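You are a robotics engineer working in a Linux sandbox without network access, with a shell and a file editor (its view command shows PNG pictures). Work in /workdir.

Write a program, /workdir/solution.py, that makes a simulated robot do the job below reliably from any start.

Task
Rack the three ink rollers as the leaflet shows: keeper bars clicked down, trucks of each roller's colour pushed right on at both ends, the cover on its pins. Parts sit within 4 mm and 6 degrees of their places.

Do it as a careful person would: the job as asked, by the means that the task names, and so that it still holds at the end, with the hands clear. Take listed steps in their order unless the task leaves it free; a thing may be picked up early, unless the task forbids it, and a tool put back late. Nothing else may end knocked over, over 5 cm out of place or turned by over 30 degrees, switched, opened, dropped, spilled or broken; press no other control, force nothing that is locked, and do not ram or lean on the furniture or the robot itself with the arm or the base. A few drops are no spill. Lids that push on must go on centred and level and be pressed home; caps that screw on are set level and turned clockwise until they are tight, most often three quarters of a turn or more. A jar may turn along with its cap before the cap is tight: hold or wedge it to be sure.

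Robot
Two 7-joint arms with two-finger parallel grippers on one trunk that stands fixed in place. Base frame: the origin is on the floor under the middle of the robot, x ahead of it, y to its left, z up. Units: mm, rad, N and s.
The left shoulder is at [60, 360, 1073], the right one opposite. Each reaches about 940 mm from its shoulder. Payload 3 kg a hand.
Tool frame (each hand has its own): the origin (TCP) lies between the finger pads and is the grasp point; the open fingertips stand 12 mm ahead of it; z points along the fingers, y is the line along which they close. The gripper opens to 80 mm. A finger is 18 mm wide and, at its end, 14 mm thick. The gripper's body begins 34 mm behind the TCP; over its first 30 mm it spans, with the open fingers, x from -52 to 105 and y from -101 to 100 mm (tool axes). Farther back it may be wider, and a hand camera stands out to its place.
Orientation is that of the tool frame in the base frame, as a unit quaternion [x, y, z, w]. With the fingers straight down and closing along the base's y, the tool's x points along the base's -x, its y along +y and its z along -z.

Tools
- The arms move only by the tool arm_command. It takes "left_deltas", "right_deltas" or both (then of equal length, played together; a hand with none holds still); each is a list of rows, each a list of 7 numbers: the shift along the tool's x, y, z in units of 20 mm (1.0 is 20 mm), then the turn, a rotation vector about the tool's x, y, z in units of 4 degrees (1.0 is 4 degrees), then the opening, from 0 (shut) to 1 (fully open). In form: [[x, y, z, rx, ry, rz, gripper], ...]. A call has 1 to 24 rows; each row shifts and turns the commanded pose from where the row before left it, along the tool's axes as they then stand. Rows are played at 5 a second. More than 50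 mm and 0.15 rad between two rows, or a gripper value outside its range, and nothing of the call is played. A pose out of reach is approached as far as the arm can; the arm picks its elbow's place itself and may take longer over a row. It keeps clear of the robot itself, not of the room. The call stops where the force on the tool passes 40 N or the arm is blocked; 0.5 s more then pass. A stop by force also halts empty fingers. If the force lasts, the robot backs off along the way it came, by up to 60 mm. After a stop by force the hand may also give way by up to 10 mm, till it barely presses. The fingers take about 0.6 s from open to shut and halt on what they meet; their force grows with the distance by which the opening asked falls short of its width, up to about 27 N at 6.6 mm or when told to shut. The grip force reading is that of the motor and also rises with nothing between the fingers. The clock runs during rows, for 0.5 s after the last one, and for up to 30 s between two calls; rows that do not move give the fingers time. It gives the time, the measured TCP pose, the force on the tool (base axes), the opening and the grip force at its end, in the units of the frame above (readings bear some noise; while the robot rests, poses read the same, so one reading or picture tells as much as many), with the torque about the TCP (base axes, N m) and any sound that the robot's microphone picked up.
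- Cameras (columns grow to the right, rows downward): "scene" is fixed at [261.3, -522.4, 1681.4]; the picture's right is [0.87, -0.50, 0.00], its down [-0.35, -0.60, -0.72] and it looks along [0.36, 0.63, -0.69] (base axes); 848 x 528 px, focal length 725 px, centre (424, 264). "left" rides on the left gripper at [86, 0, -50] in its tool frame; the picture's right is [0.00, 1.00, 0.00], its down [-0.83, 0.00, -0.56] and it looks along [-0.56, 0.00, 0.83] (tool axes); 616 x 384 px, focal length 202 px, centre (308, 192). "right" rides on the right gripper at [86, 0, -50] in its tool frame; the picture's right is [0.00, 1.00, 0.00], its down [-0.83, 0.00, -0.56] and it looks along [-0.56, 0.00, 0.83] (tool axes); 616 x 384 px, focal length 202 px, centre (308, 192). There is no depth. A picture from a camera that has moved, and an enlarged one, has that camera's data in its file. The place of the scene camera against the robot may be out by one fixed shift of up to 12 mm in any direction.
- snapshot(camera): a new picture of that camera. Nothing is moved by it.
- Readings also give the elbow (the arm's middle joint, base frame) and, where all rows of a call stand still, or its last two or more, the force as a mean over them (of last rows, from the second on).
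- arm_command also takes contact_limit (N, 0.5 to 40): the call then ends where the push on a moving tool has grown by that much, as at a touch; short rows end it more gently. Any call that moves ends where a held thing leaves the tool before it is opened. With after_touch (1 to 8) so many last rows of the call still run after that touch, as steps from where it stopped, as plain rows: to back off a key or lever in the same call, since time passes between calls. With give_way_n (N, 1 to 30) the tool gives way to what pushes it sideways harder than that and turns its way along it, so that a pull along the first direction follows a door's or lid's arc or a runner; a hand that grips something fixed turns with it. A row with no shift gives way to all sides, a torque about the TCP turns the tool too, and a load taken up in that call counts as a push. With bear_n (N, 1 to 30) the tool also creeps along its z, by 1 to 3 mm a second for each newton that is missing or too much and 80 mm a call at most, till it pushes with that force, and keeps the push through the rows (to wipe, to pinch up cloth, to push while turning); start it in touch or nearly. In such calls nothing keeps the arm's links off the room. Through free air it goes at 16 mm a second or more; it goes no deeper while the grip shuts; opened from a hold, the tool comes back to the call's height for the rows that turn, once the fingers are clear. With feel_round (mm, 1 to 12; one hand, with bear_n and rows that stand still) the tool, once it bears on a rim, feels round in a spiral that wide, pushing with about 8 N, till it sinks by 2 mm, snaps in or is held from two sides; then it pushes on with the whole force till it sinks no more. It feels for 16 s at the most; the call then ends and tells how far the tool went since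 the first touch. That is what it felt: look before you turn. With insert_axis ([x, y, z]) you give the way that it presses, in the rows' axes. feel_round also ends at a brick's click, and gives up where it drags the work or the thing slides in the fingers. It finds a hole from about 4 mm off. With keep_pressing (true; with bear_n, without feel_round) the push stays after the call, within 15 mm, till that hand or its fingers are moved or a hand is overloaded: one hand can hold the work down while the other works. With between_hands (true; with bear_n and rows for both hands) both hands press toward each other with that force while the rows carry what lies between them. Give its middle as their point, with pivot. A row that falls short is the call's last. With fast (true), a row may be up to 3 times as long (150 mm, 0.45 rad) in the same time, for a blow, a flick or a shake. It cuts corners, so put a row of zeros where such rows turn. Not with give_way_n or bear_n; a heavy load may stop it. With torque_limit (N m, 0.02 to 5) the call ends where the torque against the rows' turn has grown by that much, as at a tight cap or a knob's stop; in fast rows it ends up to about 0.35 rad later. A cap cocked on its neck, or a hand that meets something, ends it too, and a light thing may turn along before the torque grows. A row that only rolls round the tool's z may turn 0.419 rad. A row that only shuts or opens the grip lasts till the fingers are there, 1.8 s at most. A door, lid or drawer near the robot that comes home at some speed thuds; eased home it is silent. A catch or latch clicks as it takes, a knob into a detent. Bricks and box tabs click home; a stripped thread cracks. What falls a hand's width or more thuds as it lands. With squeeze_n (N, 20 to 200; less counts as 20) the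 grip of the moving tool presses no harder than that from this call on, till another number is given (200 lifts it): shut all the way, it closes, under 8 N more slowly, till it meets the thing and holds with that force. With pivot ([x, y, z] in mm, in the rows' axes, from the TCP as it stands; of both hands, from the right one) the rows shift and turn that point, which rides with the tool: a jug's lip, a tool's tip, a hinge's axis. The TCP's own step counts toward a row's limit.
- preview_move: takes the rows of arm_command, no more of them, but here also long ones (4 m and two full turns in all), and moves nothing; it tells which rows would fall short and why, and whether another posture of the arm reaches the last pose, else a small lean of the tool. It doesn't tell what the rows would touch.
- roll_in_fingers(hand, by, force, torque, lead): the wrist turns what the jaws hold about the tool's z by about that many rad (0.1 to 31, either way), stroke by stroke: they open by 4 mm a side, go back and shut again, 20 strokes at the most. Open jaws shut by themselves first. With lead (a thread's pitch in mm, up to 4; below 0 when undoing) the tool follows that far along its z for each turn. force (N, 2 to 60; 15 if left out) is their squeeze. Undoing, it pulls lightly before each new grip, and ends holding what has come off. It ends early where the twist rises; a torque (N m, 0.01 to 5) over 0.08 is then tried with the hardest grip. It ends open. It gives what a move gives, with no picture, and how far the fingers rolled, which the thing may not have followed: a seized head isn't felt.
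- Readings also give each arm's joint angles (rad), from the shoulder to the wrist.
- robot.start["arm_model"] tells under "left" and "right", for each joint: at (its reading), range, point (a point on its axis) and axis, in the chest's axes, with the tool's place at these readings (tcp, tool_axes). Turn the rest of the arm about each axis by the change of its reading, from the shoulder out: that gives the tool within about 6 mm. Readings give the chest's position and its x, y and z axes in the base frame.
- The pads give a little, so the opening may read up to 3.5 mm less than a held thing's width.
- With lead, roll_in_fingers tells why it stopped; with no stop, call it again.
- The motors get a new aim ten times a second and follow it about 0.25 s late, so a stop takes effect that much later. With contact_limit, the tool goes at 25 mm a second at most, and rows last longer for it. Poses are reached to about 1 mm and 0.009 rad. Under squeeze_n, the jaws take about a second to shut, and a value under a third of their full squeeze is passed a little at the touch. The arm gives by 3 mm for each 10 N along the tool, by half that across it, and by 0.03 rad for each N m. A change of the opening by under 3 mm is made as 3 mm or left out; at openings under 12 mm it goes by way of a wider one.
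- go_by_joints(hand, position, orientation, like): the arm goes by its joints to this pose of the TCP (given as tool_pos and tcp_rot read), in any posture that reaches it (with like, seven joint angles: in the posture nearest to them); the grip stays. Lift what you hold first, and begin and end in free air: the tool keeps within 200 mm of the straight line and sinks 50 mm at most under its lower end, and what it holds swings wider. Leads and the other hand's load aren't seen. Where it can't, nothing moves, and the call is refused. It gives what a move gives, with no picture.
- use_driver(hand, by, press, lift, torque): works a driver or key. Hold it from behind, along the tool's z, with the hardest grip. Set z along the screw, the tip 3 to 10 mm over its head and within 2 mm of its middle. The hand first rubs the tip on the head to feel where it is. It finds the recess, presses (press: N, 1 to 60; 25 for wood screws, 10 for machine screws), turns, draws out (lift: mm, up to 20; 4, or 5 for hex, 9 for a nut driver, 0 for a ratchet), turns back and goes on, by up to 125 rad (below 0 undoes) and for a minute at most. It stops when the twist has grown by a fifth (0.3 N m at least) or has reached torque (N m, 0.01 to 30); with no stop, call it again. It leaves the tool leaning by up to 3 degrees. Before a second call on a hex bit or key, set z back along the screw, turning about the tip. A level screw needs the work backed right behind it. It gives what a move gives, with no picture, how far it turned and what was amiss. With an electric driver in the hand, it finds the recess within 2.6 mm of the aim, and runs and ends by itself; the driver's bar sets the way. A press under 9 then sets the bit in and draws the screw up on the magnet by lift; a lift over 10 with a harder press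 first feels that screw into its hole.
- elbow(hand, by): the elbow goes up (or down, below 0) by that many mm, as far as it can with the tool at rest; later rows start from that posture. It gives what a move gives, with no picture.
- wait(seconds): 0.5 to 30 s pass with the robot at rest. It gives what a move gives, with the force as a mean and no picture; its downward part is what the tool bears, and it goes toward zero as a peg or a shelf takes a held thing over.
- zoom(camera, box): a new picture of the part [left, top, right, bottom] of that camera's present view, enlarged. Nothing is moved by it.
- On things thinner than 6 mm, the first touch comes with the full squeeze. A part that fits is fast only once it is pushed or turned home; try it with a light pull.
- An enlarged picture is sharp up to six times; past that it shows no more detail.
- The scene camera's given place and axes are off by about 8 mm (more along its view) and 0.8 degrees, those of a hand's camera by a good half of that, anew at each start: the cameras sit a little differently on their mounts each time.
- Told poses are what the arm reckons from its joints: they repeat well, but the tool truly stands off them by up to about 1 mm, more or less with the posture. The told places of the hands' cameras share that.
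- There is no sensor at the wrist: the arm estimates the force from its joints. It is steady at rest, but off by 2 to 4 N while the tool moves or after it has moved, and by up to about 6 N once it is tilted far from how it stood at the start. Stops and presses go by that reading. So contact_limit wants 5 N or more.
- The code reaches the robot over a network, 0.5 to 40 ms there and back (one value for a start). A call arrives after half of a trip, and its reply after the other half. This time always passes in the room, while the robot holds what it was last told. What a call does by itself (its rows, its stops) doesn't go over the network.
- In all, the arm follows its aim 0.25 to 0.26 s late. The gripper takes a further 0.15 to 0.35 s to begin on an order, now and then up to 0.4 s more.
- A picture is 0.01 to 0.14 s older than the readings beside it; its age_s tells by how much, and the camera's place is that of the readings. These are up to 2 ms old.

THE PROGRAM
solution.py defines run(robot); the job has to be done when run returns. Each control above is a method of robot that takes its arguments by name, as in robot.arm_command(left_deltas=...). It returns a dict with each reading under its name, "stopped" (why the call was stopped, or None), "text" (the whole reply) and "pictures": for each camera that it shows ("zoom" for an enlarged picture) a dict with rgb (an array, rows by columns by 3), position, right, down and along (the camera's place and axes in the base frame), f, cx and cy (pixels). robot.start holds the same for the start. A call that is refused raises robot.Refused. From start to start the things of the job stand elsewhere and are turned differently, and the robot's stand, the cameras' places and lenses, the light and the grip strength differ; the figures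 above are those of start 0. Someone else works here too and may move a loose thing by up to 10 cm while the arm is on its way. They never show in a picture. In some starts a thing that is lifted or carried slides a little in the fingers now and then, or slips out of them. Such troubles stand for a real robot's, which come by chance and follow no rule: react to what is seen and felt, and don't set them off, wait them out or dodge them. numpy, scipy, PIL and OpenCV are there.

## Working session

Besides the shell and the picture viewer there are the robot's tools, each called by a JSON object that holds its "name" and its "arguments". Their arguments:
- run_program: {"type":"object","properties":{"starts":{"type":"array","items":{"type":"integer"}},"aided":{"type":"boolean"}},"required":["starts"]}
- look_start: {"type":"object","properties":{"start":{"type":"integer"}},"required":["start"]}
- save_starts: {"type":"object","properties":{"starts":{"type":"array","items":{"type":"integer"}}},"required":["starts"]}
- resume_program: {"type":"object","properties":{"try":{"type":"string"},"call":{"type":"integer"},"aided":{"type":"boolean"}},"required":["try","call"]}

Start 0 reads:
time_s: 0.0
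left_tool_pos: [426.3, 466.0, 1030.8]
left_tcp_rot: [-0.001, 1.0, -0.001, 0.0]
left_force: [0.0, 0.0, 0.0]
left_moment: [0.0, 0.0, 0.0]
left_finger_gap: 79.9
left_finger_force: 0.2
left_joint angles: [-0.288, -0.463, 0.007, 2.651, 0.005, 0.955, -0.284]
left_elbow: [-4.8, 340.1, 1393.0]
right_tool_pos: [460.5, -488.2, 1087.6]
right_tcp_rot: [0.0, 1.0, 0.0, 0.0]
right_force: [0.0, 0.0, 0.0]
right_moment: [0.0, 0.0, 0.0]
right_finger_gap: 79.9
right_finger_force: 0.0
right_joint angles: [-0.279, -0.401, -0.028, 2.443, -0.012, 1.098, -0.298]
right_elbow: [13.9, -349.1, 1395.8]
chest position: [-0.0, 0.1, 1073.0]
chest axes: [[1.0, 0.0004, 0.0], [-0.0004, 1.0, 0.0], [0.0, 0.0, 1.0]]
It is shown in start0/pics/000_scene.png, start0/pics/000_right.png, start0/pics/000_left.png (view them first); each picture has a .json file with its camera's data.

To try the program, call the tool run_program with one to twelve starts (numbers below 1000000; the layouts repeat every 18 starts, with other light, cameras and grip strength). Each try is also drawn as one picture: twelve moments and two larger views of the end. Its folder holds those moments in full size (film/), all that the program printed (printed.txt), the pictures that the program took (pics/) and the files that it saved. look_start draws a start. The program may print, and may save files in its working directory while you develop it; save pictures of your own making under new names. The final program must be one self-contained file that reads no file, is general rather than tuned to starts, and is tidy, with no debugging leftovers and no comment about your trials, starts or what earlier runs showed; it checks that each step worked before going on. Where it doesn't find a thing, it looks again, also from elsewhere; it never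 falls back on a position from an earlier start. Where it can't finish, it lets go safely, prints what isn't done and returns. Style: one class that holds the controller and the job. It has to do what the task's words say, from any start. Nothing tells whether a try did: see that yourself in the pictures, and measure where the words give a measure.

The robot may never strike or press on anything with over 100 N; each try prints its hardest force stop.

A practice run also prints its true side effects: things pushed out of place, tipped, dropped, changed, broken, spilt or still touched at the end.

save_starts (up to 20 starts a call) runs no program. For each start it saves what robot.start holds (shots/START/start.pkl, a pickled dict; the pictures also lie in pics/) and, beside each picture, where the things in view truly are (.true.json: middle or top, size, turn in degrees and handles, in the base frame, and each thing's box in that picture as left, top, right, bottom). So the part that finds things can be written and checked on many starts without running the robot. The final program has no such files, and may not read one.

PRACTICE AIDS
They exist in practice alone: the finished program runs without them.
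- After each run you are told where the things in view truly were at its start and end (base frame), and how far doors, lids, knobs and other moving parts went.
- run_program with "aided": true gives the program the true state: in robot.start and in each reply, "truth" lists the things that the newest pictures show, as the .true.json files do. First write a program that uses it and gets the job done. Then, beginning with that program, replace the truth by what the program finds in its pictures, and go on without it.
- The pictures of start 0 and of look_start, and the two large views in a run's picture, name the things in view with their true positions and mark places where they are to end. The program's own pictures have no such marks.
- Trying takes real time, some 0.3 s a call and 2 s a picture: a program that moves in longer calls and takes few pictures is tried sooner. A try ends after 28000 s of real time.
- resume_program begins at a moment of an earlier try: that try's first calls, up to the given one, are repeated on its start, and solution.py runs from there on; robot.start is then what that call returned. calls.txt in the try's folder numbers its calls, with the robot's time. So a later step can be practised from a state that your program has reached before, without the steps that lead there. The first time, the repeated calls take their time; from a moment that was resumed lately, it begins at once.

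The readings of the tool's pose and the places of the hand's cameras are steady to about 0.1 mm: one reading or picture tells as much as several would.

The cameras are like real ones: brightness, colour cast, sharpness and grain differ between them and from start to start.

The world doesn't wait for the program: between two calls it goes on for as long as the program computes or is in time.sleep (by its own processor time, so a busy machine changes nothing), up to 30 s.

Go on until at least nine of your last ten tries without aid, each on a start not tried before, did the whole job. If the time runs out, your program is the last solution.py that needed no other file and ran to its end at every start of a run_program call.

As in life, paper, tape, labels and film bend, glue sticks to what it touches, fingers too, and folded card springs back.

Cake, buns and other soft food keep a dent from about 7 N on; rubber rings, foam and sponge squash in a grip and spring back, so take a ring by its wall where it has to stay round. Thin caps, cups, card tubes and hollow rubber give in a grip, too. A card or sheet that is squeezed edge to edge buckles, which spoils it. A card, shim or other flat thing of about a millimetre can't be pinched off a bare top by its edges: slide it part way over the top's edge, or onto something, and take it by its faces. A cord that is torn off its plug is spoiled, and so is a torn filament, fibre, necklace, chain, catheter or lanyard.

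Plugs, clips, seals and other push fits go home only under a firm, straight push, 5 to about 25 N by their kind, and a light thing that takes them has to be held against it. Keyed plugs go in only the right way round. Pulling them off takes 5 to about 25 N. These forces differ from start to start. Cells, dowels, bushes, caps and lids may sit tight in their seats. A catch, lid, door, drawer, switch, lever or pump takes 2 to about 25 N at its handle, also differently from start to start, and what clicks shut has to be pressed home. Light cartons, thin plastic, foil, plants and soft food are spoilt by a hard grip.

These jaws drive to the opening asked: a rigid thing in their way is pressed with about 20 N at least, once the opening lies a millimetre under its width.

```bash
cd /workdir; ls -laR . | head -50; cat start0/pics/*.json; nproc; free -g; python3 -c "import numpy, scipy, cv2, PIL; print(numpy.__version__, scipy.__version__, cv2.__version__, PIL.__version__)"
```

```text
.:
total 16
drwxr-xr-x  4 agent agent 4096 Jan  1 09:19 .
drwxr-xr-x 22 root  root  4096 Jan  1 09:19 ..
drwxr-xr-x  2 agent agent 4096 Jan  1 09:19 pics
drwxr-xr-x  3 agent agent 4096 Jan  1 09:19 start0

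./pics:
total 8
drwxr-xr-x 2 agent agent 4096 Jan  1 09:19 .
drwxr-xr-x 4 agent agent 4096 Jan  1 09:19 ..

./start0:
total 12
drwxr-xr-x 3 agent agent 4096 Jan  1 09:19 .
drwxr-xr-x 4 agent agent 4096 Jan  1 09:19 ..
drwxr-xr-x 2 agent agent 4096 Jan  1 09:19 pics

./start0/pics:
total 1296
drwxr-xr-x 2 agent agent   4096 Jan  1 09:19 .
drwxr-xr-x 3 agent agent   4096 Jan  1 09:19 ..
-rw-r--r-- 1 agent agent    194 Jan  1  1970 000_left.json
-rw-r--r-- 1 agent agent 268420 Jan  1  1970 000_left.png
-rw-r--r-- 1 agent agent    196 Jan  1  1970 000_right.json
-rw-r--r-- 1 agent agent 351728 Jan  1  1970 000_right.png
-rw-r--r-- 1 agent agent    197 Jan  1  1970 000_scene.json
-rw-r--r-- 1 agent agent 683742 Jan  1  1970 000_scene.png
{"position": [339.8, 465.4, 1081.3], "right": [-0.0007, 1.0, -0.0016], "down": [0.8263, 0.0015, 0.5633], "along": [0.5633, -0.001, -0.8263], "f": 202.4, "cx": 308.0, "cy": 192.0, "age_s": 0.035}{"position": [374.1, -487.6, 1138.2], "right": [0.0011, 1.0, -0.0009], "down": [0.8261, -0.0005, 0.5634], "along": [0.5634, -0.0014, -0.8261], "f": 202.4, "cx": 308.0, "cy": 192.0, "age_s": 0.017}{"position": [261.3, -522.4, 1681.4], "right": [0.8659, -0.5002, 0.0], "down": [-0.3461, -0.5992, -0.7219], "along": [0.3611, 0.6252, -0.6919], "f": 725.3, "cx": 424.0, "cy": 264.0, "age_s": 0.052}2
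               total        used        free      shared  buff/cache   available
Mem:               3           0           3           0           0           3
Swap:              0           0           0
2.3.5 1.16.1 4.12.0 12.3.0
```

View /workdir/start0/pics/000_scene.png

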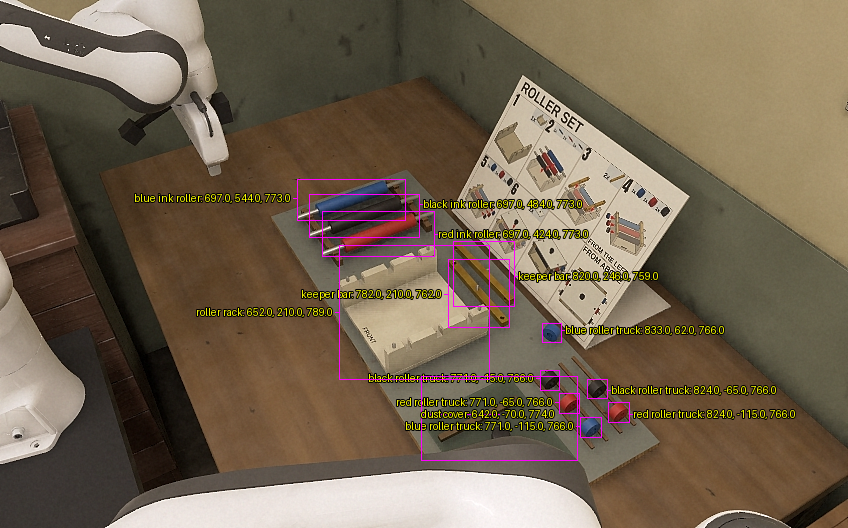

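View /workdir/start0/pics/000_right.png

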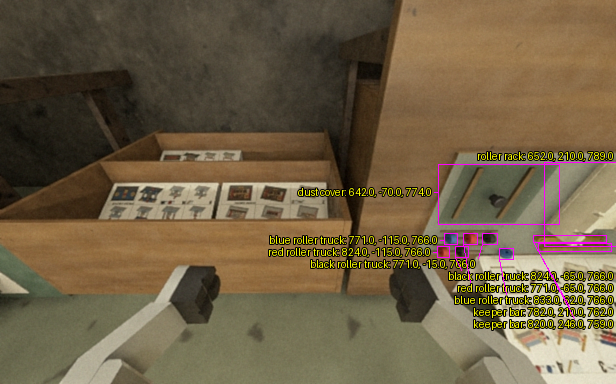

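View /workdir/start0/pics/000_left.png

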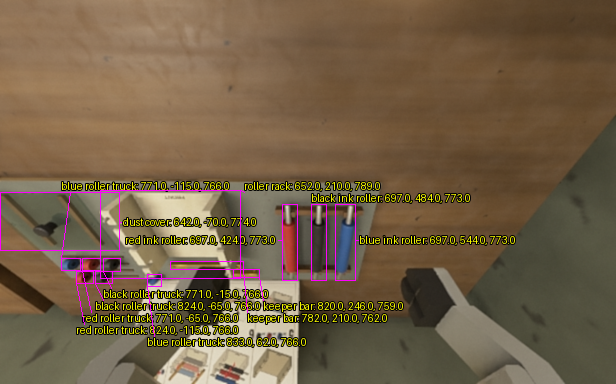

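{"name": "save_starts", "arguments": {"starts": [0,1,2,3,4,5,6,7,8,9,10,11,12,13,14,15,16,17]}}

```text
shots/0: start.pkl, pics/000_scene.true.json, pics/000_right.true.json, pics/000_left.true.json
shots/1: start.pkl, pics/000_scene.true.json, pics/000_right.true.json, pics/000_left.true.json
shots/2: start.pkl, pics/000_scene.true.json, pics/000_right.true.json, pics/000_left.true.json
shots/3: start.pkl, pics/000_scene.true.json, pics/000_right.true.json, pics/000_left.true.json
shots/4: start.pkl, pics/000_scene.true.json, pics/000_right.true.json, pics/000_left.true.json
shots/5: start.pkl, pics/000_scene.true.json, pics/000_right.true.json, pics/000_left.true.json
shots/6: start.pkl, pics/000_scene.true.json, pics/000_right.true.json, pics/000_left.true.json
shots/7: start.pkl, pics/000_scene.true.json, pics/000_right.true.json, pics/000_left.true.json
shots/8: start.pkl, pics/000_scene.true.json, pics/000_right.true.json, pics/000_left.true.json
shots/9: start.pkl, pics/000_scene.true.json, pics/000_right.true.json, pics/000_left.true.json
shots/10: start.pkl, pics/000_scene.true.json, pics/000_right.true.json, pics/000_left.true.json
shots/11: start.pkl, pics/000_scene.true.json, pics/000_right.true.json, pics/000_left.true.json
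shots/12: start.pkl, pics/000_scene.true.json, pics/000_right.true.json, pics/000_left.true.json
shots/13: start.pkl, pics/000_scene.true.json, pics/000_right.true.json, pics/000_left.true.json
shots/14: start.pkl, pics/000_scene.true.json, pics/000_right.true.json, pics/000_left.true.json
shots/15: start.pkl, pics/000_scene.true.json, pics/000_right.true.json, pics/000_left.true.json
shots/16: start.pkl, pics/000_scene.true.json, pics/000_right.true.json, pics/000_left.true.json
shots/17: start.pkl, pics/000_scene.true.json, pics/000_right.true.json, pics/000_left.true.json
```

```bash
cd /workdir; ls shots/0 shots/0/pics; cat shots/0/pics/000_scene.true.json; echo; python3 -c "
import pickle
d=pickle.load(open('shots/0/start.pkl','rb'))
for k,v in d.items():
    if k=='pictures':
        for c,p in v.items(): print(c,{a:(b if a!='rgb' else b.shape) for a,b in p.items()})
    else: print(k,':',v)
"
```

```text
shots/0:
pics
start.pkl

shots/0/pics:
000_left.json
000_left.png
000_left.true.json
000_right.json
000_right.png
000_right.true.json
000_scene.json
000_scene.png
000_scene.true.json
{"time_s": 0.0, "things": [{"name": "black ink roller", "centre": [697.0, 484.0, 773.0], "size": [236.0, 28.0, 28.0], "yaw": 0.0, "tilt": 11, "foot_top_z": [756.0, 789.0], "box": [309, 194, 419, 237]}, {"name": "black roller truck", "centre": [771.0, -15.0, 766.0], "size": [14.0, 28.0, 28.0], "yaw": -90.0, "tilt": 3, "foot_top_z": [751.0, 781.0], "box": [540, 370, 559, 390]}, {"name": "black roller truck", "centre": [824.0, -65.0, 766.0], "size": [14.0, 28.0, 28.0], "yaw": -90.0, "tilt": 3, "foot_top_z": [751.0, 781.0], "box": [587, 379, 607, 398]}, {"name": "red ink roller", "centre": [697.0, 424.0, 773.0], "size": [236.0, 28.0, 28.0], "yaw": 0.0, "tilt": 11, "foot_top_z": [756.0,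 789.0], "box": [322, 211, 434, 256]}, {"name": "red roller truck", "centre": [771.0, -65.0, 766.0], "size": [14.0, 28.0, 28.0], "yaw": -90.0, "tilt": 3, "foot_top_z": [751.0, 781.0], "box": [559, 393, 579, 413]}, {"name": "red roller truck", "centre": [824.0, -115.0, 766.0], "size": [14.0, 28.0, 28.0], "yaw": -90.0, "tilt": 3, "foot_top_z": [751.0, 781.0], "box": [608, 402, 629, 422]}, {"name": "blue ink roller", "centre": [697.0, 544.0, 773.0], "size": [236.0, 28.0, 28.0], "yaw": 0.0, "tilt": 11, "foot_top_z": [756.0, 789.0], "box": [297, 179, 405, 220]}, {"name": "blue roller truck", "centre": [771.0, -115.0, 766.0], "size": [14.0, 28.0, 28.0], "yaw": -90.0, "tilt": 3, "foot_top_z": [751.0, 781.0], "box": [580, 417, 601, 437]}, {"name": "blue roller truck", "centre": [833.0, 62.0, 766.0], "size": [14.0, 28.0, 28.0], "yaw": 25.0, "tilt": 0, "foot_top_z": [752.0, 780.0], "box": [542, 323, 561, 342]}, {"name": "dust cover", "centre": [642.0, -70.0, 774.0], "size": [190.0, 160.0, 28.0], "yaw": -90.0, "tilt": 0, "foot_top_z": [760.0, 788.0], "box": [422, 377, 585, 470]}, {"name": "keeper bar", "centre": [782.0, 210.0, 762.0], "size": [14.0, 176.0, 21.0], "yaw": 0.0, "tilt": 0, "foot_top_z": [752.0, 773.0], "box": [448, 259, 509, 327]}, {"name": "keeper bar", "centre": [820.0, 246.0, 759.0], "size": [14.0, 176.0, 21.0], "yaw": 72.0, "tilt": 90, "foot_top_z": [752.0, 766.0], "box": [453, 241, 514, 306]}, {"name": "roller rack", "centre": [652.0, 210.0, 789.0], "size": [181.0, 184.0, 75.0], "yaw": -90.0, "tilt": 0, "foot_top_z": [752.0, 827.0], "box": [339, 245, 489, 379]}]}
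stopped : None
text : time_s: 0.0
left_tool_pos: [426.3, 466.0, 1030.8]
left_tcp_rot: [-0.001, 1.0, -0.001, 0.0]
left_force: [0.0, 0.0, 0.0]
left_moment: [0.0, 0.0, 0.0]
left_finger_gap: 79.9
left_finger_force: 0.2
left_joint angles: [-0.288, -0.463, 0.007, 2.651, 0.005, 0.955, -0.284]
left_elbow: [-4.8, 340.1, 1393.0]
right_tool_pos: [460.5, -488.2, 1087.6]
right_tcp_rot: [0.0, 1.0, 0.0, 0.0]
right_force: [0.0, 0.0, 0.0]
right_moment: [0.0, 0.0, 0.0]
right_finger_gap: 79.9
right_finger_force: 0.0
right_joint angles: [-0.279, -0.401, -0.028, 2.443, -0.012, 1.098, -0.298]
right_elbow: [13.9, -349.1, 1395.8]
chest position: [-0.0, 0.1, 1073.0]
chest axes: [[1.0, 0.0004, 0.0], [-0.0004, 1.0, 0.0], [0.0, 0.0, 1.0]]
time_s : 0.0
left_tool_pos : [426.3, 466.0, 1030.8]
left_tcp_rot : [-0.001, 1.0, -0.001, 0.0]
left_force : [0.0, 0.0, 0.0]
left_moment : [0.0, 0.0, 0.0]
left_finger_gap : 79.9
left_finger_force : 0.2
left_joint angles : [-0.288, -0.463, 0.007, 2.651, 0.005, 0.955, -0.284]
left_elbow : [-4.8, 340.1, 1393.0]
right_tool_pos : [460.5, -488.2, 1087.6]
right_tcp_rot : [0.0, 1.0, 0.0, 0.0]
right_force : [0.0, 0.0, 0.0]
right_moment : [0.0, 0.0, 0.0]
right_finger_gap : 79.9
right_finger_force : 0.0
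right_joint angles : [-0.279, -0.401, -0.028, 2.443, -0.012, 1.098, -0.298]
right_elbow : [13.9, -349.1, 1395.8]
chest position : [-0.0, 0.1, 1073.0]
chest axes : [[1.0, 0.0004, 0.0], [-0.0004, 1.0, 0.0], [0.0, 0.0, 1.0]]
scene {'position': array([ 261.3, -522.4, 1681.4]), 'right': array([ 0.8659, -0.5002,  0.    ]), 'down': array([-0.3461, -0.5992, -0.7219]), 'along': array([ 0.3611,  0.6252, -0.6919]), 'f': 725.3, 'cx': 424.0, 'cy': 264.0, 'age_s': 0.052, 'rgb': (528, 848, 3)}
right {'position': array([ 374.1, -487.6, 1138.2]), 'right': array([ 1.1e-03,  1.0e+00, -9.0e-04]), 'down': array([ 8.261e-01, -5.000e-04,  5.634e-01]), 'along': array([ 0.5634, -0.0014, -0.8261]), 'f': 202.4, 'cx': 308.0, 'cy': 192.0, 'age_s': 0.017, 'rgb': (384, 616, 3)}
left {'position': array([ 339.8,  465.4, 1081.3]), 'right': array([-7.0e-04,  1.0e+00, -1.6e-03]), 'down': array([0.8263, 0.0015, 0.5633]), 'along': array([ 0.5633, -0.001 , -0.8263]), 'f': 202.4, 'cx': 308.0, 'cy': 192.0, 'age_s': 0.035, 'rgb': (384, 616, 3)}
arm_model : {'left': {'at': [-0.28763, -0.46338, 0.00628, 2.65046, 0.00454, 0.95504, -0.28379], 'range': [[-2.86234, 2.86234], [-1.72788, 1.72788], [-2.86234, 2.86234], [0.10472, 3.03687], [-2.86234, 2.86234], [-0.57596, 3.12414], [-3.64774, 2.07694]], 'point': [[60.0, 360.0, 0.0], [60.0, 360.0, 0.0], [-75.4, 319.9, 282.7], [-4.5, 340.4, 319.6], [342.1, 441.3, 164.9], [342.1, 441.3, 164.9], [426.5, 465.9, 57.8]], 'axis': [[0.0, 0.0, -1.0], [-0.2836, 0.9589, 0.0], [0.4286, 0.1268, -0.8946], [-0.2783, 0.9605, 0.0028], [-0.7833, -0.2286, 0.5781], [-0.2808, 0.9598, -0.0009], [0.0004, 0.001, 1.0]], 'slides': [False, False, False, False, False, False, False], 'tcp': [426.5, 465.8, -42.2], 'tool_axes': [[-1.0, -0.0009, 0.0004], [-0.0009, 1.0, -0.001], [-0.0004, -0.001, -1.0]]},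 'right': {'at': [-0.27943, -0.40055, -0.02845, 2.44433, -0.01292, 1.09816, -0.2988], 'range': [[-2.86234, 2.86234], [-1.72788, 1.72788], [-2.86234, 2.86234], [0.10472, 3.03687], [-2.86234, 2.86234], [-0.57596, 3.12414], [-3.64774, 2.07694]], 'point': [[60.0, -360.0, 0.0], [60.0, -360.0, 0.0], [-58.5, -326.0, 291.0], [13.9, -349.2, 323.1], [376.1, -462.3, 221.7], [376.1, -462.3, 221.7], [460.1, -488.3, 114.6]], 'axis': [[0.0, 0.0, 1.0], [0.2758, 0.9612, 0.0], [-0.3749, 0.1075, 0.9208], [0.3008, 0.9536, 0.0111], [0.8505, -0.263, -0.4555], [0.2953, 0.9554, -0.0004], [-0.0004, -0.0003, -1.0]], 'slides': [False, False, False, False, False, False, False], 'tcp': [460.1, -488.3, 14.6], 'tool_axes': [[-1.0, 0.0009, 0.0004], [0.0009, 1.0, -0.0003], [-0.0004, -0.0003, -1.0]]}}
```

```bash
cd /workdir; mkdir -p tmp; python3 -c "
from PIL import Image
for g in range(3):
    W=Image.new('RGB',(848*2,528*3))
    for i in range(6):
        W.paste(Image.open(f'shots/{g*6+i}/pics/000_scene.png'),((i%2)*848,(i//2)*528))
    W.save(f'tmp/m{g}.png')
"
```

```text
(no output)
```

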